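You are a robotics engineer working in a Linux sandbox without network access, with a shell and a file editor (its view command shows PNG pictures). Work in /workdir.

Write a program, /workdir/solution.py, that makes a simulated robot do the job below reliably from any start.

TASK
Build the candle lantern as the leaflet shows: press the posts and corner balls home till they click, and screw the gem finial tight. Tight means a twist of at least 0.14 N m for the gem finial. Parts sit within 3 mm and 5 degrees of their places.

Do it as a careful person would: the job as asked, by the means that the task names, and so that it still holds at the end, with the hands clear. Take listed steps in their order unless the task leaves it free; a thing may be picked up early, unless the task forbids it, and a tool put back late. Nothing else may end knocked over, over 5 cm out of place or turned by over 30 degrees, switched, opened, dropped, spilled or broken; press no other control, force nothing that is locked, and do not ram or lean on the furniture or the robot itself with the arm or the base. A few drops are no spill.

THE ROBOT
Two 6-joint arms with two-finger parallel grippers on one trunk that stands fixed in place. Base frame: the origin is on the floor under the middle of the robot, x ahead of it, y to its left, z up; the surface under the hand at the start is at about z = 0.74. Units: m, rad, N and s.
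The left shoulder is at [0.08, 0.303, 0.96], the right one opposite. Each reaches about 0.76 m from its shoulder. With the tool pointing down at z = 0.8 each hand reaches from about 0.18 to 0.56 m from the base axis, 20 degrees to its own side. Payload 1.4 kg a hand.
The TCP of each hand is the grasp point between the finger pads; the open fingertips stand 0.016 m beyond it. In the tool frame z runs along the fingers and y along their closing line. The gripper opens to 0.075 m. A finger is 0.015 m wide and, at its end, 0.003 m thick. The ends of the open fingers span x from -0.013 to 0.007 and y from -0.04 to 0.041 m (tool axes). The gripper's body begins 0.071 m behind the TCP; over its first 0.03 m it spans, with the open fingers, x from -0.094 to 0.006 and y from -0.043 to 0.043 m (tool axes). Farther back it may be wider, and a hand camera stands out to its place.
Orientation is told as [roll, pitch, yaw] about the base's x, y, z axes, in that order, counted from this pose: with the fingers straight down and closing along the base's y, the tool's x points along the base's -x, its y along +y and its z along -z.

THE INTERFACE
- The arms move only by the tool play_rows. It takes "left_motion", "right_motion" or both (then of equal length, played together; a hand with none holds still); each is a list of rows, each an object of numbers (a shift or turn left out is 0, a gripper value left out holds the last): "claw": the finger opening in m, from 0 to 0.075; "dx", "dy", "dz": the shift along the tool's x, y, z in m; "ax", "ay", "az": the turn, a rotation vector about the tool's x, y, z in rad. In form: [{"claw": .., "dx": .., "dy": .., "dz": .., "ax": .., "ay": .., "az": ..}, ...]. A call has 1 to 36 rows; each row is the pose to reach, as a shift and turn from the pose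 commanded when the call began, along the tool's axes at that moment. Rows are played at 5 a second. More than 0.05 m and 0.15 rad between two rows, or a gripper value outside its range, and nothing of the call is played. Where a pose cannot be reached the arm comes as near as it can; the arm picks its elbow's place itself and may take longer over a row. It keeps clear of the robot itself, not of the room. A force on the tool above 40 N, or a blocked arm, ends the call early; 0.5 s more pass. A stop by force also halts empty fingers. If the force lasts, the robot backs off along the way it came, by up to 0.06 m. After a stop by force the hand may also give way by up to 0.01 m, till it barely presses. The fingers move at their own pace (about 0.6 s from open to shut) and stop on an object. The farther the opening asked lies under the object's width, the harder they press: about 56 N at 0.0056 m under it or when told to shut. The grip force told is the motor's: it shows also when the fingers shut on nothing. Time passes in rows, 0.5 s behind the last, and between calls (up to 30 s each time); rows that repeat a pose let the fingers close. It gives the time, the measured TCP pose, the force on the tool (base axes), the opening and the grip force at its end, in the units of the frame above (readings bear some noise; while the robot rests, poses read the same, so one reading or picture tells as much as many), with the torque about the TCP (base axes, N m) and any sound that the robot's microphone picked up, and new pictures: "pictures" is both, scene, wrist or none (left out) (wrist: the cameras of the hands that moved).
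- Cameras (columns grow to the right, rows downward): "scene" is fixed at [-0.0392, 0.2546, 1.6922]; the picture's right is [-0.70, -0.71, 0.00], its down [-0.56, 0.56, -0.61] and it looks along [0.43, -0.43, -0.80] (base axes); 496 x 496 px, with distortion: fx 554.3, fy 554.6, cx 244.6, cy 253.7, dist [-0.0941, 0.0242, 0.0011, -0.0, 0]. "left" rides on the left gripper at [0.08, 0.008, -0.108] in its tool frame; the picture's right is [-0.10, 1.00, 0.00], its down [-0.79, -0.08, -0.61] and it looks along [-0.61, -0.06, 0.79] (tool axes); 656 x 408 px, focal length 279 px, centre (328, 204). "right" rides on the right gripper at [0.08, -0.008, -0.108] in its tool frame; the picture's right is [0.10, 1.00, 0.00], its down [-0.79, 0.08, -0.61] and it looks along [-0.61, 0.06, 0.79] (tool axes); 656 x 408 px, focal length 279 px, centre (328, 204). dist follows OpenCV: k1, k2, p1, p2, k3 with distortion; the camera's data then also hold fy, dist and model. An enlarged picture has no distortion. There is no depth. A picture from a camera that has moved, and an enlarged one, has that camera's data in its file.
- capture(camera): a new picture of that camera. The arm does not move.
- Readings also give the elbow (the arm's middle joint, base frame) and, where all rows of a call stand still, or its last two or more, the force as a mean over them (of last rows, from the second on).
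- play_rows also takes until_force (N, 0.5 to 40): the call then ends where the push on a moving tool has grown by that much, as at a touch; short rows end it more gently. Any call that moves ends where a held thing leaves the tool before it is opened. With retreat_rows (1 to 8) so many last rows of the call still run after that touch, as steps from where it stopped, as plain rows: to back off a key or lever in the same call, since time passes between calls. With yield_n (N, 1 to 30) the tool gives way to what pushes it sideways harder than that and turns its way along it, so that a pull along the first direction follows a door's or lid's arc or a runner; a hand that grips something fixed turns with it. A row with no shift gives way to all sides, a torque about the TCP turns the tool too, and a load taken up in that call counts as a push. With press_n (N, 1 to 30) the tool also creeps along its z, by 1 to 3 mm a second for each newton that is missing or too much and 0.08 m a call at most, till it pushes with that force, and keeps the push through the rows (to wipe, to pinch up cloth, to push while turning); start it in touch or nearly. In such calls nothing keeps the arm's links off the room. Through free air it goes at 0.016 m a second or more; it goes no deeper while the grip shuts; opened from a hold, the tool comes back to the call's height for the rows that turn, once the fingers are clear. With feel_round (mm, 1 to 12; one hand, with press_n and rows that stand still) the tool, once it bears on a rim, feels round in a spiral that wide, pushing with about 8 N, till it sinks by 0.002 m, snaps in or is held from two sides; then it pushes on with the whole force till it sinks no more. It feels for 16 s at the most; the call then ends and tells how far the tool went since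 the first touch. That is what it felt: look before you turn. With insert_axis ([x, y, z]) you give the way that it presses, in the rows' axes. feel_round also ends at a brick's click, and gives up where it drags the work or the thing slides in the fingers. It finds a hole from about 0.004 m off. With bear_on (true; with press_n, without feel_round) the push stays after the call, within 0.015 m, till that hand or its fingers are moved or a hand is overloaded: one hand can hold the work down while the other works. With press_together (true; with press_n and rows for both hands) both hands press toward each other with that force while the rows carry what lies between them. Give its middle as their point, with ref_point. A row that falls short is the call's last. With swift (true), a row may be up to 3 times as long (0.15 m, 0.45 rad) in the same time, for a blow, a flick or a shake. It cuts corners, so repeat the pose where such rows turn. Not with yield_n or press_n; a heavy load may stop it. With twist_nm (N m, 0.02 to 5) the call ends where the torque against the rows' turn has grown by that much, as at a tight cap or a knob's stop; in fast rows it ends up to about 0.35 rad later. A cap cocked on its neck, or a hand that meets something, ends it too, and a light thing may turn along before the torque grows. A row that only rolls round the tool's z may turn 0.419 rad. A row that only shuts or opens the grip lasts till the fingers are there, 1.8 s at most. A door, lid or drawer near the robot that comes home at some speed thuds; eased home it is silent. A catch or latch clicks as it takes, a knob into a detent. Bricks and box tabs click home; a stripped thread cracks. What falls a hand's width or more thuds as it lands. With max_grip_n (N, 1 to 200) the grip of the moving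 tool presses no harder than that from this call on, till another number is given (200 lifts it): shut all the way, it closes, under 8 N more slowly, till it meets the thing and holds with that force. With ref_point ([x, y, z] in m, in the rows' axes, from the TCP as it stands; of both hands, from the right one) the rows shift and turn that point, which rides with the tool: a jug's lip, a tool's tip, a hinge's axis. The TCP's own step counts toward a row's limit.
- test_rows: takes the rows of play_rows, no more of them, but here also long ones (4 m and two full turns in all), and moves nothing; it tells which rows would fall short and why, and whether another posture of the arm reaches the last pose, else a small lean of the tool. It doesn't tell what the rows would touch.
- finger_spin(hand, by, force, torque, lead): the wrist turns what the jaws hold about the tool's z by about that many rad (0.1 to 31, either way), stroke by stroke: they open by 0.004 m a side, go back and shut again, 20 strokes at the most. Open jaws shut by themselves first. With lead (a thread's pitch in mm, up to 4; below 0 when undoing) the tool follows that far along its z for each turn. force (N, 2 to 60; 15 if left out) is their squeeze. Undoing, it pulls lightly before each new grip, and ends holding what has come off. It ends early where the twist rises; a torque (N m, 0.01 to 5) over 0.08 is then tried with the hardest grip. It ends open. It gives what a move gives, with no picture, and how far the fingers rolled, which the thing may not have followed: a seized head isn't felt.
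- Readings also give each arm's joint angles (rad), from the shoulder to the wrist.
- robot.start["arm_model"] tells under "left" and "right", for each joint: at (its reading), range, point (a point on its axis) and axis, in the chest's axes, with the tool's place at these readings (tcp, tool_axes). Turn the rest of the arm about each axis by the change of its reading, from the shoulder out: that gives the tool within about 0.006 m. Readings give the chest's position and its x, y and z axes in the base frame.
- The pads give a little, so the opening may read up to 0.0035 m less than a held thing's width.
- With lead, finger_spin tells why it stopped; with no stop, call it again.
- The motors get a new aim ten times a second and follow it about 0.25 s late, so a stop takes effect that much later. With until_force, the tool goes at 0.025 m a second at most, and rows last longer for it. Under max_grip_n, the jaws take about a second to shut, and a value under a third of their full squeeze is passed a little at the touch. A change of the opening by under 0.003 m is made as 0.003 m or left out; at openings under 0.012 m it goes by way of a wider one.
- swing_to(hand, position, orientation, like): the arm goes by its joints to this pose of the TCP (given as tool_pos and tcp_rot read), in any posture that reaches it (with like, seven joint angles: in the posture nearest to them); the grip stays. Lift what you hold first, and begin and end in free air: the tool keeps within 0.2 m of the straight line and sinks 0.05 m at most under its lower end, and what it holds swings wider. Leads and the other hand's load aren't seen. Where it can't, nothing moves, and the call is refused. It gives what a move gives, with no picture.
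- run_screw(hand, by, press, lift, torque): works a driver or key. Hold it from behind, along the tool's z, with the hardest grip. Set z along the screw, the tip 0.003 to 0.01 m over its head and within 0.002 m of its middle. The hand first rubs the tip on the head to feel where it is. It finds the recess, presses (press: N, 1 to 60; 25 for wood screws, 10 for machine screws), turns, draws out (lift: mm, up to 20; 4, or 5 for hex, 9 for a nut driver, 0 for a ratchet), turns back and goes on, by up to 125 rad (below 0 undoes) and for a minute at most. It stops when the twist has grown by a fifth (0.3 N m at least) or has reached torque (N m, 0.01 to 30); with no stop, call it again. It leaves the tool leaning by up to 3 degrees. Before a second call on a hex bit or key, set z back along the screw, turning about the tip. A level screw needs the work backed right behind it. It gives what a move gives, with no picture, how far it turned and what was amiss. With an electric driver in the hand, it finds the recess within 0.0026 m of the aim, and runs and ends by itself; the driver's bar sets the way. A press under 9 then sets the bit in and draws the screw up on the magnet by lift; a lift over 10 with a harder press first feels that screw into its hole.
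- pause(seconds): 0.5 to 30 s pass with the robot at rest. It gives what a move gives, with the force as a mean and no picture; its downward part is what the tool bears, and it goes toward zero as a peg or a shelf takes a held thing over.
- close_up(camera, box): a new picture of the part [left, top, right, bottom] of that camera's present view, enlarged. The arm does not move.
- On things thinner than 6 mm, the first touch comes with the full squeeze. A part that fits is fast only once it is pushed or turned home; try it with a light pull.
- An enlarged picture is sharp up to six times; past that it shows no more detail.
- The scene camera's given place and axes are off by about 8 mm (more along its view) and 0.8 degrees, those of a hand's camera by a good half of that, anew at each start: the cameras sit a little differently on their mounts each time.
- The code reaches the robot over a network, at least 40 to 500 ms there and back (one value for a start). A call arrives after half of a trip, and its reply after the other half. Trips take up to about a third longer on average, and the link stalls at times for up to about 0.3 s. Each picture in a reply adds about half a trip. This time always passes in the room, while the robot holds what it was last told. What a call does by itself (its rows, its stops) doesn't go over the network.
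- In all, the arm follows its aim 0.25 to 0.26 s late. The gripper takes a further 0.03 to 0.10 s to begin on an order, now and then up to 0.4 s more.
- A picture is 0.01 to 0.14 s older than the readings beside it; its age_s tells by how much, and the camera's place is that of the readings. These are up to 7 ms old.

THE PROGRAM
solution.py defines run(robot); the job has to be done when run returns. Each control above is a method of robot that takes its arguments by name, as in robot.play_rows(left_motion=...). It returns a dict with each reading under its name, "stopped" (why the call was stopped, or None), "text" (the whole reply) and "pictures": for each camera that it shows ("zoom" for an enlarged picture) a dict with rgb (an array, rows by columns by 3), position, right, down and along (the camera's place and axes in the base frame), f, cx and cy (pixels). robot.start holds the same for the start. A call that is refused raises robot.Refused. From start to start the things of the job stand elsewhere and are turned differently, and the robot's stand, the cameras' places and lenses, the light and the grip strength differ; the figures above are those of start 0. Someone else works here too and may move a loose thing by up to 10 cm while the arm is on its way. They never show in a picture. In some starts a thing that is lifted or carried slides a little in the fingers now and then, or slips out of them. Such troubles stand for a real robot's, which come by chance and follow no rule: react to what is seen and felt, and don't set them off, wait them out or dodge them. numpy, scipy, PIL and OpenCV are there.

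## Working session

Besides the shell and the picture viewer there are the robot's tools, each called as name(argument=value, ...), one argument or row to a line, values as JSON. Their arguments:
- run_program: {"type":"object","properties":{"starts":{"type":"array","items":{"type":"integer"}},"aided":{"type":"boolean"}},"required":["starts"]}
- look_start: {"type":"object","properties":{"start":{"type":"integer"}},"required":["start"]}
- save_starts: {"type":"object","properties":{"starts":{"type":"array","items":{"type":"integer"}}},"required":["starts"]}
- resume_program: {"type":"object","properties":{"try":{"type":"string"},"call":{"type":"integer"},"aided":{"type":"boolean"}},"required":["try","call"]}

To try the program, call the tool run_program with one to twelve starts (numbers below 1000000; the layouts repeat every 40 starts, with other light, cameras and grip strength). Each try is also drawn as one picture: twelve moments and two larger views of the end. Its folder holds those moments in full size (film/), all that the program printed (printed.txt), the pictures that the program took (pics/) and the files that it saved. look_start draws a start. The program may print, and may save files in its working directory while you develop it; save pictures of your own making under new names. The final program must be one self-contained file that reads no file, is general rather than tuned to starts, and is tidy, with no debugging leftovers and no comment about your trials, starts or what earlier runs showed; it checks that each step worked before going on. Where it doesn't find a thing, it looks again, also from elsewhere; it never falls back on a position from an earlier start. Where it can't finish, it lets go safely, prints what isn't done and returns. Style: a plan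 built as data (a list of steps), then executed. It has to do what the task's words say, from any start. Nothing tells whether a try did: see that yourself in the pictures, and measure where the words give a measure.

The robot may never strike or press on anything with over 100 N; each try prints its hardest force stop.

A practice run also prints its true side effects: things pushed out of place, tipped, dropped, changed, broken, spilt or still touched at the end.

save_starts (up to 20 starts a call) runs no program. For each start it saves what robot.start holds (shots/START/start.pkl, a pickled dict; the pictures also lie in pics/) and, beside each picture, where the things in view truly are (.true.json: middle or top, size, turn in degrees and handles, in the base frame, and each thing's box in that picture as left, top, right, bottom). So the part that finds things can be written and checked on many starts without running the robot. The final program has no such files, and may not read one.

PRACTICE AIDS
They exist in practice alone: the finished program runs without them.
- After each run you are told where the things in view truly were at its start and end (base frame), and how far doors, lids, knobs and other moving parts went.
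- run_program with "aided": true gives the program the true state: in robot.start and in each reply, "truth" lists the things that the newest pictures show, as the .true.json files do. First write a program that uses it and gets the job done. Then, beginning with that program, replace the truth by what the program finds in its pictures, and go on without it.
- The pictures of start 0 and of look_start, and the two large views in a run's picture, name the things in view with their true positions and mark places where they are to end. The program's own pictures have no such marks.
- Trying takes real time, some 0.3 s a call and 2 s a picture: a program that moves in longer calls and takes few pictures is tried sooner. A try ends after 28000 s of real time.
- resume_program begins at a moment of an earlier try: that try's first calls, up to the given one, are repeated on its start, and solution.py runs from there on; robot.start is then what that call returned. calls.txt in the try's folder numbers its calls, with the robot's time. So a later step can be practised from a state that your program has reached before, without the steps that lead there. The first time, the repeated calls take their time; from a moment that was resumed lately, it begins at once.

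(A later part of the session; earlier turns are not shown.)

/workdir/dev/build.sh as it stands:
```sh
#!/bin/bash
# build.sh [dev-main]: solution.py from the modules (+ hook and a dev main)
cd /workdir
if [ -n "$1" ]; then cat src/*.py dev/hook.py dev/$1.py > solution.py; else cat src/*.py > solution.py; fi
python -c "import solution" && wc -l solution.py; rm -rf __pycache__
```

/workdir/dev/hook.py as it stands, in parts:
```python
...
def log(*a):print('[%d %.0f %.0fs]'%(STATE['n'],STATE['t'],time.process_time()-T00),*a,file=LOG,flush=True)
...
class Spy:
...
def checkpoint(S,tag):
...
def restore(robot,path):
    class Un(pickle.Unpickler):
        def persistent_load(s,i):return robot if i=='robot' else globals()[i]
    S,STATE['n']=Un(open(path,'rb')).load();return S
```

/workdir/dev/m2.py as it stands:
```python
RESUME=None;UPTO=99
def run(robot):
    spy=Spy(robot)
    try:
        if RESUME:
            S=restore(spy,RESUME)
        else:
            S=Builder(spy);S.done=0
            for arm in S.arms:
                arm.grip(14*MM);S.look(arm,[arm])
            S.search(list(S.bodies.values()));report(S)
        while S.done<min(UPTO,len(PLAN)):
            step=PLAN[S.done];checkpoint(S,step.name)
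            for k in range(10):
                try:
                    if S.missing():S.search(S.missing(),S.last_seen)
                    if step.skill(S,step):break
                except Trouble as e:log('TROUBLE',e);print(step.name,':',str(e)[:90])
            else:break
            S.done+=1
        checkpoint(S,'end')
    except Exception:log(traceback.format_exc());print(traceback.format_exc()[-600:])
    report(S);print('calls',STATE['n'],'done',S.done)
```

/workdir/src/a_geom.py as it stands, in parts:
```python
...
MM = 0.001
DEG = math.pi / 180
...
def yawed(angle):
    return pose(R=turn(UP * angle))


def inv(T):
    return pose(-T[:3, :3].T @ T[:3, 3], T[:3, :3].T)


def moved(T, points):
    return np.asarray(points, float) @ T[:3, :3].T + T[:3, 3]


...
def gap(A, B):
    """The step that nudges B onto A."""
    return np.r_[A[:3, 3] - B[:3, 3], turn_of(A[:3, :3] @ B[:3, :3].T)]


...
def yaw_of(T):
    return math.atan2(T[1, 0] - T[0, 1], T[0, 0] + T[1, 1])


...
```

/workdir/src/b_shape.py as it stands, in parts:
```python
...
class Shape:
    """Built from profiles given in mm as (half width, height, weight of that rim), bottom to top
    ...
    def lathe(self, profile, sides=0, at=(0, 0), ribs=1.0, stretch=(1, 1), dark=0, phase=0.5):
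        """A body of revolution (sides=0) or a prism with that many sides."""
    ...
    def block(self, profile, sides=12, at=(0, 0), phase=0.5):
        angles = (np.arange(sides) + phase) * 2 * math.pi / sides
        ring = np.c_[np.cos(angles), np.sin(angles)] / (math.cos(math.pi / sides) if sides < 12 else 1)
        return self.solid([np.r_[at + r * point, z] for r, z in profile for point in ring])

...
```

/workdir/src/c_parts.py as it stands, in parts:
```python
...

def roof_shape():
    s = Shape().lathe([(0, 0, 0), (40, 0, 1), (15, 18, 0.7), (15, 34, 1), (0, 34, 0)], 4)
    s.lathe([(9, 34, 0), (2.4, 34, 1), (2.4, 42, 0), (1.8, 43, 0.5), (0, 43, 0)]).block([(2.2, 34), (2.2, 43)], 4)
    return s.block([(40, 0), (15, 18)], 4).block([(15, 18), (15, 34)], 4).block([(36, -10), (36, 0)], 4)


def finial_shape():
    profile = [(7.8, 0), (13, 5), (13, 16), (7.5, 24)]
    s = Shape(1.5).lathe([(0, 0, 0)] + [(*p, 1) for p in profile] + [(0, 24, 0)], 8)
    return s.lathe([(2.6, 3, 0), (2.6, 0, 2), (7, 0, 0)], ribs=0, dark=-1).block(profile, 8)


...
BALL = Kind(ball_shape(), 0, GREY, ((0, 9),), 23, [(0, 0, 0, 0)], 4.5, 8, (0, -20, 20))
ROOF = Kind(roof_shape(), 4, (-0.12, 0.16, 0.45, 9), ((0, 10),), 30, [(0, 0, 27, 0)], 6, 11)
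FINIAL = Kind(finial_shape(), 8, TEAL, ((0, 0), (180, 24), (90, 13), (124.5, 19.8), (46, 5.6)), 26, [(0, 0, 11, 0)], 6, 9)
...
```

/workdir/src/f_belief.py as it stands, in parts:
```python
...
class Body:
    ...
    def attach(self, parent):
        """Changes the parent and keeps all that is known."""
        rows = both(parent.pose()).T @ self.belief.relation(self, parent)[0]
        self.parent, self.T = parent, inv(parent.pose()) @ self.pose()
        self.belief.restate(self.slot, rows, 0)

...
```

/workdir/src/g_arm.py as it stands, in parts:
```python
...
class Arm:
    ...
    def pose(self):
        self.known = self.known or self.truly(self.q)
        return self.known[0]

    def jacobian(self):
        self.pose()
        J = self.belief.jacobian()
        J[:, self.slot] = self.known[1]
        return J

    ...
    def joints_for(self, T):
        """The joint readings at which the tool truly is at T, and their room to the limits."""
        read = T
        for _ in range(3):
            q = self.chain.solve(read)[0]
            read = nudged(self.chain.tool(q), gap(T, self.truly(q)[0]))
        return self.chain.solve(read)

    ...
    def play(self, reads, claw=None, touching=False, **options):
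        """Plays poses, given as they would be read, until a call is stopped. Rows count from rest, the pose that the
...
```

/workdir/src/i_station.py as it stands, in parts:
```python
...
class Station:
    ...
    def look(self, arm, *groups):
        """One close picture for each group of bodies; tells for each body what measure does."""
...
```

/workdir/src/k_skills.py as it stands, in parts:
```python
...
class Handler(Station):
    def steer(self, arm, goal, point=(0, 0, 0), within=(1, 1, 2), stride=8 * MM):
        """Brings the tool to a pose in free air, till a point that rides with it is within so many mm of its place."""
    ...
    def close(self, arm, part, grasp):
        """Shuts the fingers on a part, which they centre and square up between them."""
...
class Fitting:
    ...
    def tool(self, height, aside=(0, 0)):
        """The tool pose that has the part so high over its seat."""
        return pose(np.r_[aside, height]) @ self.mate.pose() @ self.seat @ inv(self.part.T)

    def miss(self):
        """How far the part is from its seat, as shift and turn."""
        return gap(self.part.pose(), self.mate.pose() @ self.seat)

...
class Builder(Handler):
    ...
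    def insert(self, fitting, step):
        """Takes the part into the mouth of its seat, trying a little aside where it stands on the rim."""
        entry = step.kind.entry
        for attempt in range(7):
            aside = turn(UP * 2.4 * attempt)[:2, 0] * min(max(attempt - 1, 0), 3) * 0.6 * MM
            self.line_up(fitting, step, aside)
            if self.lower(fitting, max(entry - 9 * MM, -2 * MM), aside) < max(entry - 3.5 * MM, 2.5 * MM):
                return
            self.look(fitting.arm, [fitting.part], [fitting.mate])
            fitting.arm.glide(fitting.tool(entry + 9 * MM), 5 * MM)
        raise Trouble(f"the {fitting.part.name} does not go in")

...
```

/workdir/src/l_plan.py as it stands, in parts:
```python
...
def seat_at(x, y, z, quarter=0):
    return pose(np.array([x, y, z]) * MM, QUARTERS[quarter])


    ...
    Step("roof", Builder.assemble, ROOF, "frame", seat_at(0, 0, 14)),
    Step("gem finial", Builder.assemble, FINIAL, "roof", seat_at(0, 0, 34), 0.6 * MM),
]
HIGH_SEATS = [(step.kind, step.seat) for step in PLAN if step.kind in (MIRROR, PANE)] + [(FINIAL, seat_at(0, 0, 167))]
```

```bash
cd /workdir; ls runs/018_start3 | head -50; cat dev/lg.sh dev/ov.py dev/off.py dev/shapefit.py; sed -n 1,92p dev/geo0.py; cat runs/018_start3/printed.txt | tail -20
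```

```text
calls.txt
ck0056.pkl
ck0086.pkl
ck0115.pkl
ck0183.pkl
ck0218.pkl
ck0257.pkl
ck0355.pkl
ck0394.pkl
ck0429.pkl
ck0479.pkl
ck0579.pkl
ck0661.pkl
ck0699.pkl
ck0738.pkl
ck0792.pkl
ck0833.pkl
ck1000.pkl
film
film.png
log.txt
o
pics
printed.txt
solution.py
#!/bin/bash
# lg.sh RUN START [from] [to] [grep -v pattern]
f=/workdir/runs/$(printf %03d $1)_start$2/log.txt; [ -f $f ] || f=$(ls /workdir/runs/$(printf %03d $1)_*/log.txt | head -1)
awk -v a=${3:-0} -v b=${4:-99999} '{if(substr($1,1,1)=="["){n=substr($1,2)+0} if(n>=a&&n<=b)print}' $f | sed -E 's/^\[([0-9]+) [0-9]+ [0-9]+s\]/\1/; s/ +/ /g; s/play_rows/pl/; s/measure/m/' | grep -Ev "${5:-^$}" | cut -c1-${W:-170}
import sys,glob,cv2,numpy as np
# ov.py RUN cols scale prefixes...
run=glob.glob('/workdir/runs/%03d_*%s'%(int(sys.argv[1].split(':')[0]),'start'+sys.argv[1].split(':')[1] if ':' in sys.argv[1] else ''))[0];cols=int(sys.argv[2]);z=float(sys.argv[3]);ims=[]
for a in sys.argv[4:]:
    n,_,name=a.partition('_')
    fs=sorted(glob.glob(f'{run}/o/{int(n):04d}_{name}*.jpg')) if n.isdigit() else sorted(glob.glob(f'{run}/{a}'))
    ims+=[cv2.resize(cv2.imread(f),None,fx=z,fy=z,interpolation=cv2.INTER_AREA) for f in fs]
h=max(i.shape[0] for i in ims);w=max(i.shape[1] for i in ims);ims=[cv2.copyMakeBorder(i,0,h-i.shape[0],0,w-i.shape[1],0) for i in ims]
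while len(ims)%cols:ims.append(ims[0]*0)
cv2.imwrite('/workdir/tmp/a.png',np.vstack([np.hstack(ims[i:i+cols]) for i in range(0,len(ims),cols)]))
# offline loader with checkpoints
import os,pickle,glob,json,time
os.chdir('/workdir/tmp')
for f in sorted(glob.glob('/workdir/src/*.py'))+['/workdir/dev/hook.py']:exec(compile(open(f).read(),f,'exec'))
def ck(run,start,n=None):
    fs=sorted(glob.glob('/workdir/runs/%03d_start%d/ck*.pkl'%(run,start)))
    f=fs[-1] if n is None else [x for x in fs if int(x[-8:-4])==n][0]
    return restore(None,f)
def runpic(run,name):
    f=glob.glob('/workdir/runs/%03d_*%s/pics/%s*.json'%(run[0],'start%d'%run[1],name))
    f=[x for x in f if 'true' not in x][0];d=json.load(open(f));d['rgb']=cv2.imread(f[:-5]+'.png')[:,:,::-1];return d
def shapefit(kind,views,free,widths=(4,3,2,1.5,1,1,.8,.8),verbose=True):
    """views: list of dict(pic,cam,T,cov,screens)"""
    par=dict(PAR[kind])
    for w in widths:
        s=make(kind,**par);ds=[make(kind,**{**par,n:par[n]+1e-4}) for n in free]
        H=np.eye(len(free))*1e-2;b=np.zeros(len(free));keep=[];sup=[]
        for v in views:
            sc=v.get('screens',())
            o=Outline(v['pic'],v['cam'],s,v['T'],sc,3000)
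            if len(o.points)<10:continue
            D=[]
            for d in ds:
                o2=Outline(v['pic'],v['cam'],d,v['T'],sc,3000)
                if len(o2.points)==len(o.points):pp=o2.pixels
                else:pp=o2.pixels[np.argmin(((o.pixels[:,None]-o2.pixels[None])**2).sum(2),1)]
                x=((pp-o.pixels)*o.normals).sum(1)/1e-4;x[np.abs(x)>100]=0;D.append(x)
            D=np.array(D).T
            off,st=o.candidates(12);m=st*np.exp(-.5*off**2/w**2);sh=m/(m.sum(1,keepdims=True)+.15)
            tr=o.weights*sh.sum(1);t=(sh*off).sum(1)/np.maximum(sh.sum(1),1e-9)
            K=np.linalg.inv(v['cov'])*1.0;A=o.jacobian.T*tr@o.jacobian+K;B=o.jacobian.T*tr@D;a=o.jacobian.T@(tr*t)-K@gap(v['T'],v['T0'])
            H+=D.T*tr@D-B.T@np.linalg.solve(A,B);b+=D.T@(tr*t)-B.T@np.linalg.solve(A,a);keep.append((v,A,B,a));sup.append(o.weights@m.max(1)/o.weights.sum())
        d=np.linalg.solve(H,b)
        for n,x in zip(free,d):par[n]+=x
        for v,A,B,a in keep:v['T']=nudged(v['T'],np.linalg.solve(A,a-B@d))
    print(kind,'sup %.2f'%np.mean(sup),{n:round(float(par[n]),2) for n in free})
    return par
# parametric shapes for measuring
CORN=[(1,1),(-1,1),(-1,-1),(1,-1)]
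PAR=dict(
 plinth=dict(b=70,zb=5,h=66,zt=21,ro=31.7,ri=27.1,zr=26,s=50,sw=5.25),
 frame=dict(o=64,i=37,zt=14,s=53,pr=2.9,pz=20.6,pr2=2,pz2=21.7),
 roof=dict(b=40,zb=2,c=13,zc=26,zt=40,sr=2.5,sz=47),
 cup=dict(ro=26,ri=21,zt=24,ri2=20,z2=22.5),
 candle=dict(r=19,zt=49,fr=4,fz=55,ft=67),
 ball=dict(r=11.5,cut=8,hr=4.2,hr2=3.2,hz=1),
 finial=dict(r0=7.4,r1=13,z1=7,r2=13,z2=16,r3=6.5,z3=24),
 post=dict(h=9,g=2,g2=4,zf=94,zt=98,dr=3.5,dz=103,dr2=2,dz2=105,pw=5,pz=-10,pw2=3.5,pz2=-12),
 pane=dict(w=44,t=1.5,h=98))
def make(kind,**k):
    p=type('P',(),{**PAR[kind],**k})
    s=Shape()
    if kind=='plinth':
        s.lathe([(0,1,0),(p.b,1,.2),(p.b,p.zb,.5),(p.h,p.zb,0),(p.h,p.zt,1),(0,p.zt,0)],4,ribs=.5)
        s.lathe([(p.h,p.zt,0),(p.ro,p.zt,.2),(p.ro,p.zr,.6),(p.ri,p.zr,.6),(p.ri,p.zt,0)],ribs=0)
        for c in CORN:s.lathe([(9,p.zt,0),(p.sw,p.zt,2),(p.sw,10,0)],4,np.array(c)*p.s,ribs=0,dark=1)
        s.block([(p.h,0),(p.h,p.zt)],4).block([(p.b,0),(p.b,p.zb)],4)
    if kind=='frame':
        s.lathe([(p.i,p.zt,0),(p.i,0,.3),(p.o,0,.5),(p.o,p.zt,1),(p.i,p.zt,1),(p.i,0,0)],4,ribs=.5)
        for n,c in enumerate(CORN):
            s.lathe([(9,p.zt,0),(p.pr,p.zt,1),(p.pr,p.pz,0),(p.pr2,p.pz2,1),(0,p.pz2,0)],0,np.array(c)*p.s)
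            s.solid(box_corners((p.i,p.o),(-p.o,p.o),(0,p.zt))@turn(UP*n*math.pi/2))
    if kind=='roof':
        s.lathe([(0,0,0),(p.b,0,.3),(p.b,p.zb,1),(p.c,p.zc,.7),(p.c,p.zt,1),(0,p.zt,0)],4)
        s.lathe([(9,p.zt,0),(p.sr,p.zt,1),(p.sr,p.sz,0),(2,p.sz+1,.5),(0,p.sz+1,0)])
        s.block([(p.b,0),(p.b,p.zb),(p.c,p.zc)],4).block([(p.c,p.zc),(p.c,p.zt)],4)
    if kind=='cup':
        s.lathe([(0,0,0),(p.ro,0,.7),(p.ro,p.zt,1),(p.ri,p.zt,1),(p.ri2,p.z2,1),(p.ri2,4,0)]).block([(p.ro,0),(p.ro,p.zt-3)])
    if kind=='candle':
        s.lathe([(0,0,0),(p.r,0,1),(p.r,p.zt,1),(0,p.zt,0)]).block([(p.r,0),(p.r,p.zt)])
        s.lathe([(1.5,p.zt+1,0),(p.fr,p.fz,0),(0.7,p.ft,0)])
    if kind=='ball':
        s.spheres.append((p.r*MM,-p.cut*MM));fr=math.sqrt(p.r**2-p.cut**2);s.spacing=1
        s.lathe([(p.hr2,0,0),(p.hr2,-p.cut+p.hz,1),(p.hr,-p.cut,1),(fr,-p.cut,1),(p.r,-2,0)],ribs=0)
    if kind=='finial':
        pr=[(0,0,0),(p.r0,0,1),(p.r1,p.z1,1),(p.r2,p.z2,1),(p.r3,p.z3,1),(0,p.z3,0)]
        s.lathe(pr,8,phase=0).block([q[:2] for q in pr[1:-1]],8,phase=0)
    if kind=='post':
        for n in range(4):
            R=turn(UP*n*math.pi/2);X,Y,Z=R.T
            def L(a,b,na,nb,w=1,d=0):s.line(R@a,R@b,na,nb,w,d)
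            L([p.h,p.h,0],[p.h,p.h,p.zt],X,Y)
            for u,v,U,V in(([1,0,0],[0,1,0],X,Y),([0,1,0],[1,0,0],Y,X)):
                u=np.array(u);v=np.array(v)
                L(u*p.h+v*p.g,u*p.h+v*p.g+UP*p.zf,U,-V,.7)
                L(u*p.h+v*p.g+UP*p.zf,u*p.h+v*p.g2+UP*p.zt,U,-V+UP/2,1)
                L(u*p.h+v*p.g2+UP*p.zt,(u+v)*p.h+UP*p.zt,U,UP,2)
                L(u*p.h+v*p.g2+UP*p.zt,(u+v)*p.g2+UP*p.zt,UP,-V+UP/2,2)
                L(u*p.h+v*p.g,(u+v)*p.h,U,-UP,2)
            s.solid(np.vstack([box_corners((p.g,p.h),(p.g,p.h),(0,p.zf)),box_corners((p.g2,p.h),(p.g2,p.h),(p.zt,))])@R.T)
        s.lathe([(9,p.zt,0),(p.dr,p.zt,1),(p.dr,p.dz,0),(p.dr2,p.dz2,1),(0,p.dz2,0)]).block([(p.dr,p.zt),(p.dr,p.dz),(p.dr2,p.dz2)])
        s.lathe([(0,p.pz2,0),(p.pw2,p.pz2,1),(p.pw,p.pz,1),(p.pw,0,0)],4).block([(4,0),(4,p.zt)],4)
    if kind=='pane':
        s.lathe([(0,0,0),(1,0,1),(1,p.h,1),(0,p.h,0)],4,stretch=(p.w,p.t)).solid(box_corners((-p.w,p.w),(-p.t,p.t),(0,p.h)))
    return s
def draw(pic,camera,items,z=1,gamma=0.8):
    im=(255*(pic.rgb[:,:,::-1]/255.)**gamma).astype(np.uint8)
    im=cv2.resize(im,None,fx=z,fy=z,interpolation=cv2.INTER_CUBIC)
    for it in items:
        shape,T,col=it[:3]
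        o=Outline(pic,camera,shape,T,it[3] if len(it)>3 else (),2000)
        for u in o.pixels:cv2.circle(im,tuple(np.int32(((u+.5)*z-.5)*16)),10,col,-1,cv2.LINE_AA,4)
    return im
def grid(ims,cols):
    h=max(i.shape[0] for i in ims);w=max(i.shape[1] for i in ims)
    ims=[cv2.copyMakeBorder(i,0,h-i.shape[0],0,w-i.shape[1],0) for i in ims]
    while len(ims)%cols:ims.append(np.zeros_like(ims[0]))
    return np.vstack([np.hstack(ims[i:i+cols]) for i in range(0,len(ims),cols)])
def cam_cov(camera,T,shift,angle):
    A=np.eye(6);A[:3,3:]=-cross_matrix(T[:3,3]-camera[:3,3])
    return A@spread(shift,angle)@A.T
np.set_printoptions(suppress=True,linewidth=200,precision=3)
PAR['fingers']=dict(w=0,xf=5.6,zt=16,t0=2.8,zk=-11,tk=7.6,zb=-40,tb=19.7,g0=0,gk=0.8,gb=2.7,xb=-6.5,xb2=-30.3,zb2=-12,g2=0.7,xf2=5.8)
make0=make
def make(kind,**k):
    if kind!='fingers':return make0(kind,**k)
    p=type('P',(),{**PAR[kind],**k});s=Shape()
    for side in(1,-1):
        m=np.array([1,side,1]);o=np.array([0,side*p.w/2,0]);X,Y,Z=np.eye(3)
        def L(a,b,na,nb,w=1):s.line(np.array(a)*m+o,np.array(b)*m+o,np.array(na)*m,np.array(nb)*m,w)
        xk=p.xf+(p.xf2-p.xf)*.4
        L([p.xf,p.g0,p.zt],[p.xf,p.t0,p.zt],X,Z,3)
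        L([p.xf,p.t0,p.zt],[xk,p.tk,p.zk],X,Y)
        L([xk,p.tk,p.zk],[p.xf2,p.tb,p.zb],X,Y)
        L([p.xf,p.g0,p.zt],[xk,p.gk,p.zk],X,-Y,.3)
        L([xk,p.gk,p.zk],[p.xf2,p.gb,p.zb],X,-Y,.3)
        L([p.xb,p.g0,p.zt],[p.xb2,p.g2,p.zb2],-Y,Z-X,1)
        L([p.xb,p.g0,p.zt],[p.xf,p.g0,p.zt],-Y,Z,1)
    return s
front lattice pane : the pane 3 does not sit in its seat
top frame : the frame does not go home
near left ball : the ball 3 lies otherwise than it seemed
near left ball : the hands cannot meet at the ball 1
roof : the roof does not go home
roof : the roof does not go home
roof : the roof does not go home
roof : the roof does not go home
roof : the roof does not go home
roof : the roof does not go home
roof : the roof does not go home
roof : the roof does not go home
roof : the roof does not go home
calls 1000 done 16
```

```bash
cd /workdir; W=150 dev/lg.sh 018 3 833 875 'TEXT|examine|PLACE'; sed -n 830,836p runs/018_start3/calls.txt | cut -c1-200
```

```text
830 995.6 s play_rows
831 997.3 s play_rows
832 997.4 s close_up
833 998.0 s close_up
834 998.7 s test_rows
835 1002.0 s play_rows
836 1002.1 s close_updev/lg.sh: line 3: printf: 018: invalid octal number
dev/lg.sh: line 3: printf: 018: invalid octal number
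ls: cannot access '/workdir/runs/001_*/log.txt': No such file or directory
```

```bash
cd /workdir; W=170 dev/lg.sh 18 3 833 872 'TEXT|examine|PLACE'; python dev/ov.py 18 3 0.62 836 839 843 848 849 851 852 853 854 855 856 857 858 ; ls runs/018_start3/o | awk -F_ '$1>833 && $1<875' | tr '\n' ' '
```

```text
833 m r ball 3 True sup 0.79 seen 0.93 surp 0 moved [ 0.2 -0.1 -0. 0. 0. 0. ] z4.5
833 SEATED True [ 0.21 -0.1 0. -0. 0. 0. ]
833 CHECKPOINT roof
834 FETCH roof right cost 1.3 tilt 0 [ 0. 1. 37.]
835 pl r 13 [-330.5 -18.1 30.57 2.91 -12.49 21.38] F[-1. 1. -0.] T[ 0.04 0.01 -0.03] w43.4 
836 m r roof True sup 0.92 seen 0.87 surp 4 moved [-1.1 -2.6 -0.4 -0. 0. -0.5] z3.1
837 m r right True sup 0.84 seen 1.00 surp 0 moved [-0. 0. 0. -0. -0. 0.] z2.6
838 pl r 3 [-3.2 -4.24 21. 0.84 -0.2 0.34] F[-4. 2. 0.] T[ 0.03 -0.03 -0.01] w43.4 
839 pl r 1 [ 1.06 0.04 -0.01 -0.08 0. 0.17] F[-1. 1. -0.] T[ 0. 0.02 -0.01] w43.4 
840 m r roof True sup 0.91 seen 0.80 surp 1 moved [ 0.4 0.3 -0.1 0. -0. -0. ] z2.9
841 m r right True sup 0.81 seen 1.00 surp 0 moved [-0. 0. 0. -0. -0. 0.] z2.6
842 pl r 4 [ 1.3 -1.93 27.76 -0.09 0.04 0.19] F[ 3. -1. 2.] T[0.03 0.05 0.03] w43.4 
843 pl r 1 [ 1.29 -1.39 -0. 0.32 0.29 0.08] F[-4. 3. 1.] T[ 0.02 -0.02 0.05] w43.4 
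844 pl r 2 [0. 0. 0. 0. 0. 0.] F[-0. 1. 1.] T[ 0. 0.01 -0.03] w29.1 
845 pl r 6 [ -0.17 1.39 -35.69 0.11 0.05 0. ] F[-1. 0. -2.] T[-0.03 -0.07 0. ] w29.1 
846 m r roof True sup 0.89 seen 0.63 surp 0 moved [-0.1 -0.7 0.2 -0.2 0.1 0.1] z2.7
847 m r roof True sup 0.89 seen 0.63 surp 0 moved [-0. 0. -0. 0. -0. -0.] z2.7
849 pl r 17 [ 379.42 -86.14 -118.78 -0.28 2.61 -29.63] F[3. 2. 0.] T[0. 0.07 0.02] w29.1 
850 m r roof True sup 0.74 seen 0.63 surp 0 moved [ 0. -0.1 -0. -0.1 -0. -0. ] z2.7
851 m r frame True sup 0.82 seen 0.41 surp 0 moved [ 0.4 0.7 0.3 0.1 -0.1 0. ] z1.9
851 ALIGN [ 0.41 -1.59 18.99 -0.92 -0.18 -0.25]
852 pl r 3 [ 1.27 -0.31 10.2 -0.25 0.97 -0.25] F[0. 0. 0.] T[-0.02 0.01 -0.04] w29.1 
853 pl r 1 [ 0.54 -0.91 0.02 0.34 0.16 0.01] F[ 4. 1. -0.] T[-0.01 -0.02 0.03] w29.1 
854 pl r 1 [-1.03 -0.41 -0.02 0.17 0.16 0.13] F[4. 2. 1.] T[-0.01 0. -0.05] w29.1 
855 m r roof True sup 0.73 seen 0.63 surp 0 moved [ 0. -0. -0. 0. 0. -0.] z2.7
856 m r frame True sup 0.80 seen 0.40 surp 0 moved [ 0.4 -0.2 0.2 0. -0.1 -0.1] z1.8
856 ALIGN [-0.26 0.14 8.92 0. 0.02 0.03]
857 pl r 4 [-0.5 -0.38 18.45 0. 0. 0.09] {'until_force': 9} F[ 1. 0. -0.] T[-0.02 0.01 -0.03] w29.1 
857 DOWN [-0.52 -0.32 4.01 0.05 -0.35 -0.04]
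858 pl r 2 [-0.11 -0.91 4.1 0.04 0.01 -0.01] {'until_force': 9} F[3. 1. 4.] T[-0.29 0.09 -0.02] w29.1 
859 pl r 13 [ 0.2 -0.21 -5.38 -0.45 -0.17 -0.02] F[-1. -0. -1.] T[-0.07 0. 0.01] w29.1 
859 DOWN [-0.95 0.27 4.11 0.21 -0.4 0.06]
860 m r roof True sup 0.74 seen 0.63 surp 0 moved [ 0. -0. -0. -0. 0. -0.] z2.7
861 m r frame True sup 0.85 seen 0.37 surp 0 moved [-0.1 0. 0.1 -0. -0. 0. ] z1.7
861 IN [-0.69 -0.11 4.06 0.29 -0.32 -0.06]
862 pl r 5 [ 0.82 2.08 -25.78 0.46 0.15 0.01] F[-2. 0. -2.] T[ 0.02 -0.06 0.01] w29.1 
862 TROUBLE the roof does not go home
863 m r roof True sup 0.73 seen 0.63 surp 0 moved [ 0. 0. -0. 0. -0. -0.] z2.7
865 pl r 3 [-0.07 1.46 -4.28 -0.37 -0.12 -0.01] F[-5. -1. -3.] T[-0.02 -0.05 -0.05] w29.1 
866 m r roof True sup 0.74 seen 0.63 surp 0 moved [ 0. -0. 0. -0. -0. 0.] z2.7
867 m r frame True sup 0.81 seen 0.41 surp 0 moved [ 0.6 -0.2 0.3 0. -0.1 -0. ] z1.9
867 ALIGN [-0.31 -0.65 19.42 -0.07 0.44 -0.11]
868 pl r 3 [ 0.23 0.46 10.36 -0.44 -0.11 -0.09] F[5. 2. 1.] T[-0.04 0.05 0.01] w29.1 
869 m r roof True sup 0.74 seen 0.63 surp 0 moved [ 0. -0. -0. -0. 0. 0.] z2.7
870 m r frame True sup 0.81 seen 0.41 surp 2 moved [-0.2 1. 0.1 0.1 -0. 0.1] z1.8
870 ALIGN [ 0.72 0.03 9.99 0.18 -0.25 -0.12]
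871 pl r 4 [ 0.1 -1.1 18.81 0.39 0.06 -0.07] {'until_force': 9} F[-0. -1. 0.] T[-0.01 0.05 0.02] w29.1 
872 pl r 13 [-0.34 0.21 -3.31 -0.12 -0.05 0.07] F[ 0. 0. -1.] T[ 0.04 -0.05 -0.01] w29.1 
872 DOWN [-0.28 -0.57 4.2 -0.17 0.19 -0.1 ]
0836_roof.jpg 0837_right.jpg 0840_roof.jpg 0841_right.jpg 0846_roof.jpg 0847_roof.jpg 0850_roof.jpg 0851_frame.jpg 0855_roof.jpg 0856_frame.jpg 0860_roof.jpg 0861_frame.jpg 0863_roof.jpg 0866_roof.jpg 0867_frame.jpg 0869_roof.jpg 0870_frame.jpg 
```

```bash
cd /workdir; python dev/ov.py 18 2 1 836 855 860 861; python - <<'E'
import json,glob
f=sorted(glob.glob('/workdir/shots/3/pics/*scene*.true.json'))[0]
d=json.load(open(f))
print(type(d), list(d.keys()) if isinstance(d,dict) else len(d))
th=d['things'] if isinstance(d,dict) and 'things' in d else d
for t in th:
    if any(k in str(t.get('name')) for k in('roof','finial','frame','plinth')):print(json.dumps(t)[:600])
E
```

```text
<class 'dict'> ['time_s', 'things']
{"name": "lantern plinth", "centre": [0.377, -0.105, 0.753], "size": [0.14, 0.14, 0.026], "yaw": 30.0, "tilt": 0, "foot_top_z": [0.74, 0.766], "box": [180, 190, 279, 261]}
{"name": "top frame", "centre": [0.39, -0.297, 0.759], "size": [0.128, 0.128, 0.022], "yaw": 76.0, "tilt": 0, "foot_top_z": [0.748, 0.77], "box": [239, 254, 328, 324]}
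{"name": "lantern roof", "centre": [0.463, -0.474, 0.774], "size": [0.08, 0.08, 0.053], "yaw": -89.0, "tilt": 0, "foot_top_z": [0.748, 0.801], "box": [339, 324, 411, 383]}
{"name": "gem finial", "centre": [0.221, -0.462, 0.76], "size": [0.028, 0.028, 0.024], "yaw": -90.0, "tilt": 0, "foot_top_z": [0.748, 0.772], "box": [220, 393, 239, 414]}
```

View /workdir/tmp/a.png

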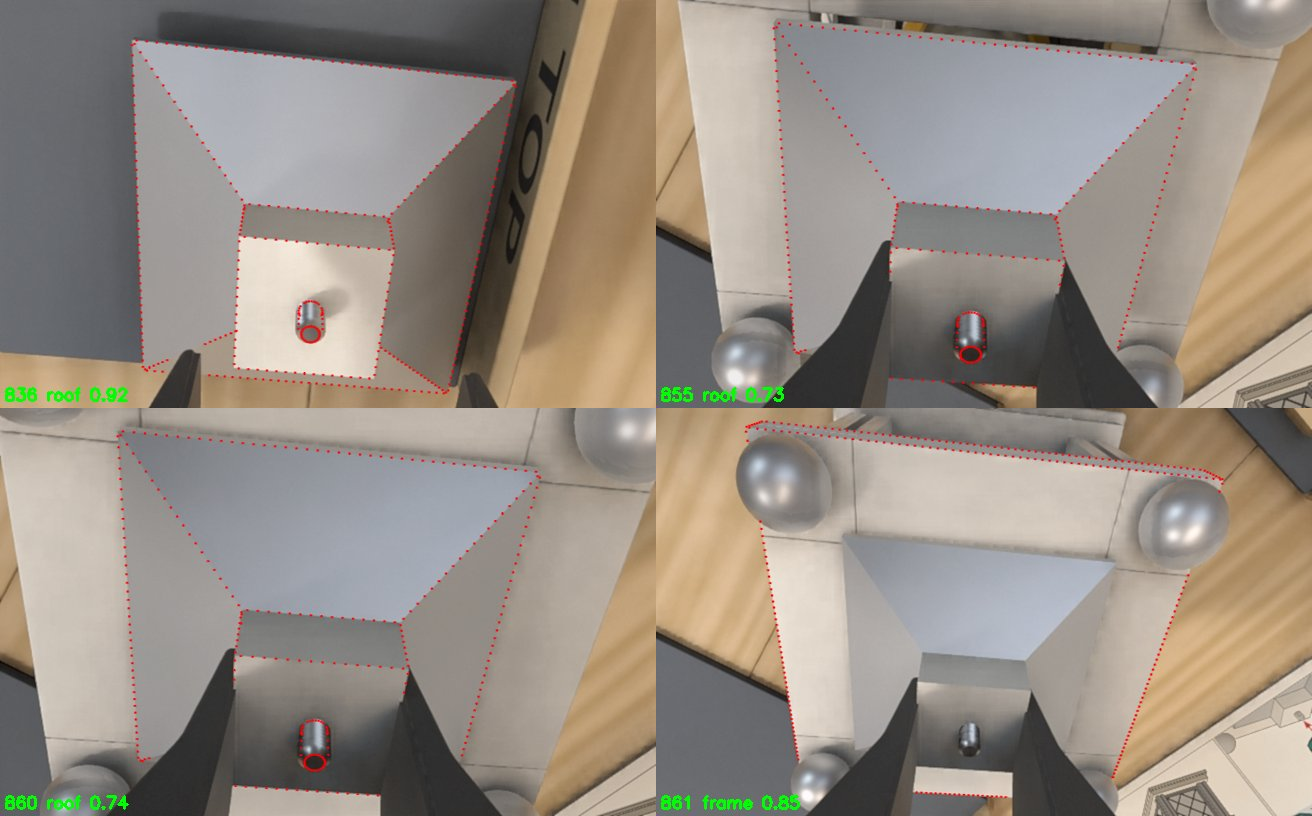

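```bash
cd /workdir; python - <<'E'
import re
p='src/c_parts.py';s=open(p).read()
a=s.index('def roof_shape');b=s.index('def finial_shape')
s=s[:a]+'''def roof_shape():
    s = Shape().lathe([(0, 0, 0), (40, 0, 0.5), (40, 4, 1), (15, 22, 0.7), (15, 38, 1), (0, 38, 0)], 4)
    s.lathe([(9, 38, 0), (2.4, 38, 1), (2.4, 46, 0), (1.8, 47, 0.5), (0, 47, 0)]).block([(2.2, 38), (2.2, 47)], 4)
    return s.block([(40, 0), (40, 4), (15, 22)], 4).block([(15, 22), (15, 38)], 4).block([(36, -6), (36, 0)], 4)


'''+s[b:]
s=s.replace("((0, 10),), 30, [(0, 0, 27, 0)], 6, 11)","((0, 6),), 30, [(0, 0, 31, 0)], 6, 7)")
open(p,'w').write(s)
p='src/l_plan.py';s=open(p).read()
s=s.replace('seat_at(0, 0, 34), 0.6','seat_at(0, 0, 38), 0.6').replace('seat_at(0, 0, 167)','seat_at(0, 0, 171)')
open(p,'w').write(s)
E
sed -i "s#^RESUME=.*#RESUME='/workdir/runs/018_start3/ck0833.pkl';UPTO=99#" dev/m2.py
sed -i "s#            S=restore(spy,RESUME)#            S=restore(spy,RESUME);FIX(S)#" dev/m2.py
cat >> dev/m2.py <<'E'

def FIX(S):
    b=S.bodies['roof'];b.T=b.T@pose((0,0,-4*MM))
E
sed -i 's/for k in range(10):/for k in range(4):/' dev/m2.py; dev/build.sh m2
```

```text
2023 solution.py
```

resume_program(
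  try="018_start3",
  call=833,
)

```text
start 3: the program ran to its end; ended at 1225 s after 110 calls; force stops 0; side effects: none; picture: runs/020_start3/film.png
truly, at the start (base frame, m): lantern plinth middle [0.377, -0.105, 0.753], turned 30.0 degrees; mirror pane middle [0.25, 0.169, 0.797], turned -90.0 degrees; lattice pane middle [0.318, 0.169, 0.797], turned -90.0 degrees; lattice pane middle [0.386, 0.17, 0.797], turned -90.0 degrees; lattice pane middle [0.454, 0.171, 0.797], turned -90.0 degrees; candle cup middle [0.248, -0.285, 0.76], turned -147.0 degrees; battery candle middle [0.241, -0.382, 0.781], turned -22.0 degrees; top frame middle [0.39, -0.297, 0.759], turned 76.0 degrees; lantern roof middle [0.463, -0.474, 0.774], turned -89.0 degrees; grooved post middle [0.253, 0.049, 0.808], turned -90.0 degrees; grooved post middle [0.321, 0.049, 0.808], turned -90.0 degrees; grooved post middle [0.389, 0.05, 0.808], turned -90.0 degrees; grooved post middle [0.457, 0.051, 0.808], turned -90.0 degrees; gem finial middle [0.221, -0.462, 0.76], turned -90.0 degrees; corner ball middle [0.35, -0.465, 0.758], turned 141.0 degrees; corner ball middle [0.305, -0.422, 0.758], turned -80.0 degrees
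truly, at the end (base frame, m): lantern plinth middle [0.378, -0.101, 0.753], turned 29.0 degrees; mirror pane middle [0.421, -0.076, 0.809], turned -60.0 degrees; lattice pane middle [0.354, -0.057, 0.809], turned -150.0 degrees; lattice pane middle [0.403, -0.144, 0.809], turned -150.0 degrees; lattice pane middle [0.334, -0.126, 0.809], turned -60.0 degrees; candle cup middle [0.379, -0.101, 0.772], turned -98.0 degrees; battery candle middle [0.379, -0.101, 0.797], turned 111.0 degrees; top frame middle [0.378, -0.1, 0.871], turned 119.0 degrees; lantern roof middle [0.378, -0.099, 0.895], turned -61.0 degrees; grooved post middle [0.446, -0.12, 0.808], turned -150.0 degrees; grooved post middle [0.397, -0.033, 0.808], turned 118.0 degrees; grooved post middle [0.359, -0.169, 0.808], turned -151.0 degrees; grooved post middle [0.31, -0.082, 0.808], turned -152.0 degrees; gem finial middle [0.378, -0.099, 0.93], turned -38.0 degrees; corner ball middle [0.45, -0.12, 0.885], turned -51.0 degrees; corner ball middle [0.358, -0.172, 0.885], turned -106.0 degrees
calls 943 done 18
```

```bash
cd /workdir; W=420 dev/lg.sh 20 3 858 999 'examine|PLACE| m r right|  [a-z]+ .*tilt' | awk 'NR<12 || /ALIGN|DOWN|SPUN|SEEN|spin|TEXT|SEATED|IN |FETCH|TROUB/'
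```

```text
858 m r frame True sup 0.81 seen 0.37 surp 0 moved [ 0.2 0.4 0.4 0. -0.1 0. ] z1.8
858 ALIGN [-1.51 0.24 7.72 -0. 0.4 0.03]
859 pl r 1 [-0.83 1.17 2.38 -0.31 -0.09 0.03] F[3. 1. 0.] T[0. 0.01 0.05] w29.1 
860 pl r 1 [-0.26 -1.31 2.17 0.39 -0.09 0.04] F[-1. -1. -1.] T[0.05 0. 0.04] w29.1 
861 pl r 1 [-0.62 -0.23 0.01 0.22 -0.04 0.16] F[ 0. -0. -0.] T[0.01 0.03 0.02] w29.1 
862 m r roof True sup 0.71 seen 0.66 surp 0 moved [ 0. -0. -0. -0.1 -0. 0. ] z2.6
863 m r frame True sup 0.82 seen 0.37 surp 0 moved [ 0.3 -0. 0.2 -0. -0.1 -0. ] z1.8
863 ALIGN [ 0.17 1.07 5.03 0.16 -0.08 0.07]
864 pl r 1 [-0.43 -0.41 1.02 0.18 0.04 0.08] F[-2. -1. -0.] T[ 0. -0.05 -0.03] w29.1 
865 m r roof True sup 0.72 seen 0.66 surp 0 moved [ 0. -0. -0. -0. 0. 0.] z2.6
866 m r frame True sup 0.83 seen 0.36 surp 1 moved [ 0. -0.5 -0.1 -0.1 0. -0.1] z1.8
866 ALIGN [-0.57 0.82 4.69 0.18 0.13 0.04]
868 DOWN [-0.53 -0.25 0.08 -0.09 -0.23 0.05]
870 IN [-0.5 -0.39 0.13 0.08 -0.03 -0.04]
874 SEATED True [-1.01 -0.05 -0.38 -0.03 0. 0.05]
875 FETCH finial right cost 2.0 tilt 0 [ 0.71 0.71 21. ]
891 ALIGN [ 1.32 -1.76 20.53 -0.06 -0.17 -0.3 ]
897 ALIGN [-0.69 0.56 6.32 -0.01 0.12 0.14]
903 ALIGN [-0.35 1.08 6.36 0.29 -0.28 0.09]
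909 ALIGN [-0.2 1.1 4.73 0.14 0.22 0.08]
914 DOWN [ 0.09 -0.12 5.65 0.41 -0.32 0.07]
919 ALIGN [-0.18 0.04 6.72 0.39 0.19 -0.07]
924 ALIGN [ 0.21 0.87 9.99 0.01 -0.15 0.19]
929 ALIGN [ 0.06 0.1 -2.86 0.45 0.37 -0.25]
930 DOWN [ 0.17 0.21 2.12 0.3 0.16 -0.01]
931 finger_spin r 0 {'hand': 'right', 'by': 20, 'force': 15, 'torque': 0.2, 'lead': 1.0} F[ 0. 0. -0.] T[0.04 0. 0.03] w27.2 {'stopped': 'the arm has no room for the strokes', 'fingers rolled': 0.052, 'strokes': 3}
931 TEXT fingers rolled: 0.052 | strokes: 3 | stopped: the arm has no room for the strokes
931 SPUN [ 0.7 -4.09 -2.81 0.39 0.76 -31.93] t: 1111.8
933 SEEN [ -0. -0.94 4.21 0.6 0.43 -45.13]
934 finger_spin r 0 {'hand': 'right', 'by': 20, 'force': 15, 'torque': 0.2, 'lead': 1.0} F[ 1. 0. -1.] T[-0.06 -0.02 0.04] w75.0 {'fingers rolled': 0.052, 'strokes': 3}
934 TEXT fingers rolled: 0.052 | strokes: 3
934 SPUN [ 2.61 -7.77 -8.77 0.41 0.93 -46.07] t: 1172.6
936 SEEN [ -0.02 -0.59 4.94 0.49 0.41 -45.55]
937 finger_spin r 0 {'hand': 'right', 'by': 20, 'force': 15, 'torque': 0.2, 'lead': 1.0} F[-2. -0. -0.] T[-0.06 0.03 0.01] w0.0 {'stopped': 'the grip shut on nothing'}
937 TEXT fingers rolled: 0.0 | strokes: 0 | stopped: the grip shut on nothing
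937 SPUN [ -7.48 -13.79 -6.21 -3.15 2.72 -46.49] t: 1218.9
939 SEEN [ -8.96 -19.29 -5.43 -2.96 2.73 -47.16]
943 SEATED True [ 0.01 -0.94 3.49 0.39 0.03 -0.3 ]
```

View /workdir/runs/020_start3/film.png

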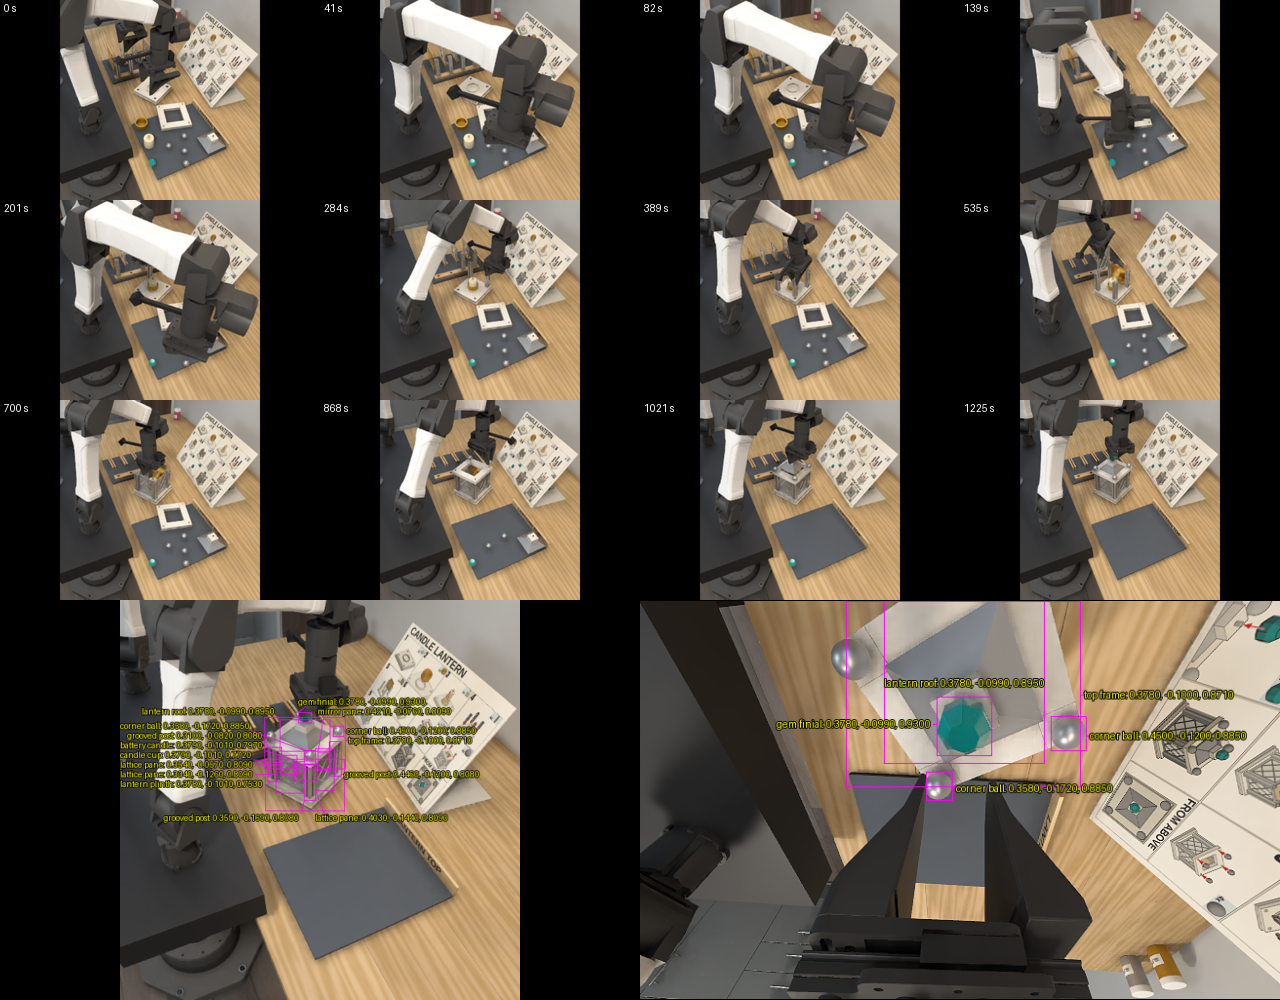

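```bash
cd /workdir; cat > dev/m3.py <<'E'
RESUME='/workdir/runs/020_start3/ck0874.pkl'
def about(T,angle):return T@yawed(angle)@inv(T)
def twirl(arm,axis,start,a0,a1,force=0,claw=None,step=0.12,**o):
    n=math.ceil(abs(a1-a0)/step);reads=[]
    for a in np.linspace(a0,a1,n+1)[1:]:
        q=arm.joints_for(about(axis,a)@start)[0]
        reads.append(arm.chain.tool(q-force*arm.chain.jacobian(q)[2]/STIFFNESS))
    return arm.play(reads,claw,touching=force>0,**o)
def screw(S,fitting,step):
    arm,part,roof=fitting.arm,fitting.part,fitting.mate
    axis=pose(moved(roof.pose(),(0,0,0.038)));start=arm.pose();grasp=inv(part.T)
    angles=np.arange(-300,300,5)*DEG
    room=np.array([arm.joints_for(about(axis,a)@start)[1] for a in angles])
    log('ROOM',[(int(round(a/DEG)),round(float(r),2)) for a,r in zip(angles[::3],room[::3])])
    ok=room>0.06;i=j=60
    while ok[i-1]:i-=1
    while ok[j+1]:j+=1
    lo,hi=angles[i],angles[j];log('RANGE',lo/DEG,hi/DEG)
    a=0;total=0
    for k in range(24):
        checkpoint(S,'stroke')
        before=arm.pose()
        st=twirl(arm,axis,start,a,lo,4,twist_nm=0.15)
        total+=a-(a+gap(arm.pose(),before)[5] if st else lo)
        S.look(arm,[part],[roof])
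        log('STROKE',k,st,'total %.0f'%(total/DEG),fitting.miss()/U,'yaw %.1f'%(yaw_of(S.plinth.pose())/DEG),arm.sounds)
        if st and fitting.miss()[2]<1.5*MM:break
        part.attach(roof);arm.held=None
        arm.play([arm.read]*2,40*MM)
        now=yaw_of(arm.pose()@inv(start));now=lo+(now-lo+math.pi)%(2*math.pi)-math.pi
        a=now+math.floor((hi-now)/(45*DEG))*45*DEG
        start=pose((0,0,(part.pose()@grasp)[2,3]-start[2,3]))@start
        twirl(arm,axis,start,now,a)
        S.look(arm,[part],[roof]);log('BACK',fitting.miss()/U)
        axis=pose(moved(roof.pose(),(0,0,0.038)))
        g=min((part.kind.turns[i]@grasp for i in range(8)),key=lambda g:np.linalg.norm(gap(part.pose()@g,arm.pose())[3:]))
        S.steer(arm,part.pose()@g,within=(1.2,1.2,2))
        S.close(arm,part,g);start=about(axis,-a)@arm.pose()
    checkpoint(S,'seated')
    raise SystemError
Builder.screw_on=screw
def run(robot):
    spy=Spy(robot)
    try:
        S=restore(spy,RESUME);step=PLAN[S.done]
        for k in range(4):
            if step.skill(S,step):break
    except SystemError:pass
    except Exception:log(traceback.format_exc());print(traceback.format_exc()[-600:])
    print('calls',STATE['n'])
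E
sed -i 's/if self.lower(fitting, max(entry - 9 \* MM, -2 \* MM), aside) < max(entry - 3.5 \* MM, 2.5 \* MM):/if self.lower(fitting, max(entry - 9 * MM, -2 * MM) if step.kind is not FINIAL else 4 * MM, aside) < (max(entry - 3.5 * MM, 2.5 * MM) if step.kind is not FINIAL else 7.3 * MM):/' src/k_skills.py; dev/build.sh m3
```

```text
2047 solution.py
```

resume_program(
  try="020_start3",
  call=874,
)

```text
start 3: the program ran to its end; ended at 1296 s after 132 calls; force stops 0; side effects: lantern knob is still touched; picture: runs/021_start3/film.png
truly, at the start (base frame, m): lantern plinth middle [0.377, -0.105, 0.753], turned 30.0 degrees; mirror pane middle [0.25, 0.169, 0.797], turned -90.0 degrees; lattice pane middle [0.318, 0.169, 0.797], turned -90.0 degrees; lattice pane middle [0.386, 0.17, 0.797], turned -90.0 degrees; lattice pane middle [0.454, 0.171, 0.797], turned -90.0 degrees; candle cup middle [0.248, -0.285, 0.76], turned -147.0 degrees; battery candle middle [0.241, -0.382, 0.781], turned -22.0 degrees; top frame middle [0.39, -0.297, 0.759], turned 76.0 degrees; lantern roof middle [0.463, -0.474, 0.774], turned -89.0 degrees; grooved post middle [0.253, 0.049, 0.808], turned -90.0 degrees; grooved post middle [0.321, 0.049, 0.808], turned -90.0 degrees; grooved post middle [0.389, 0.05, 0.808], turned -90.0 degrees; grooved post middle [0.457, 0.051, 0.808], turned -90.0 degrees; gem finial middle [0.221, -0.462, 0.76], turned -90.0 degrees; corner ball middle [0.35, -0.465, 0.758], turned 141.0 degrees; corner ball middle [0.305, -0.422, 0.758], turned -80.0 degrees
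truly, at the end (base frame, m): lantern plinth middle [0.376, -0.105, 0.753], turned 30.0 degrees; mirror pane middle [0.419, -0.079, 0.809], turned -60.0 degrees; lattice pane middle [0.352, -0.061, 0.809], turned -150.0 degrees; lattice pane middle [0.402, -0.148, 0.809], turned -150.0 degrees; lattice pane middle [0.333, -0.129, 0.809], turned -60.0 degrees; candle cup middle [0.377, -0.105, 0.772], turned -97.0 degrees; battery candle middle [0.378, -0.104, 0.797], turned 111.0 degrees; top frame middle [0.376, -0.105, 0.871], turned 120.0 degrees; lantern roof middle [0.376, -0.105, 0.895], turned -60.0 degrees; grooved post middle [0.445, -0.123, 0.808], turned -149.0 degrees; grooved post middle [0.358, -0.173, 0.808], turned -151.0 degrees; grooved post middle [0.308, -0.087, 0.808], turned -151.0 degrees; gem finial middle [0.376, -0.105, 0.924], turned -34.0 degrees; corner ball middle [0.448, -0.124, 0.885], turned -50.0 degrees; corner ball middle [0.356, -0.177, 0.885], turned -105.0 degrees; corner ball middle [0.395, -0.033, 0.885], turned -20.0 degrees
calls 1006
```

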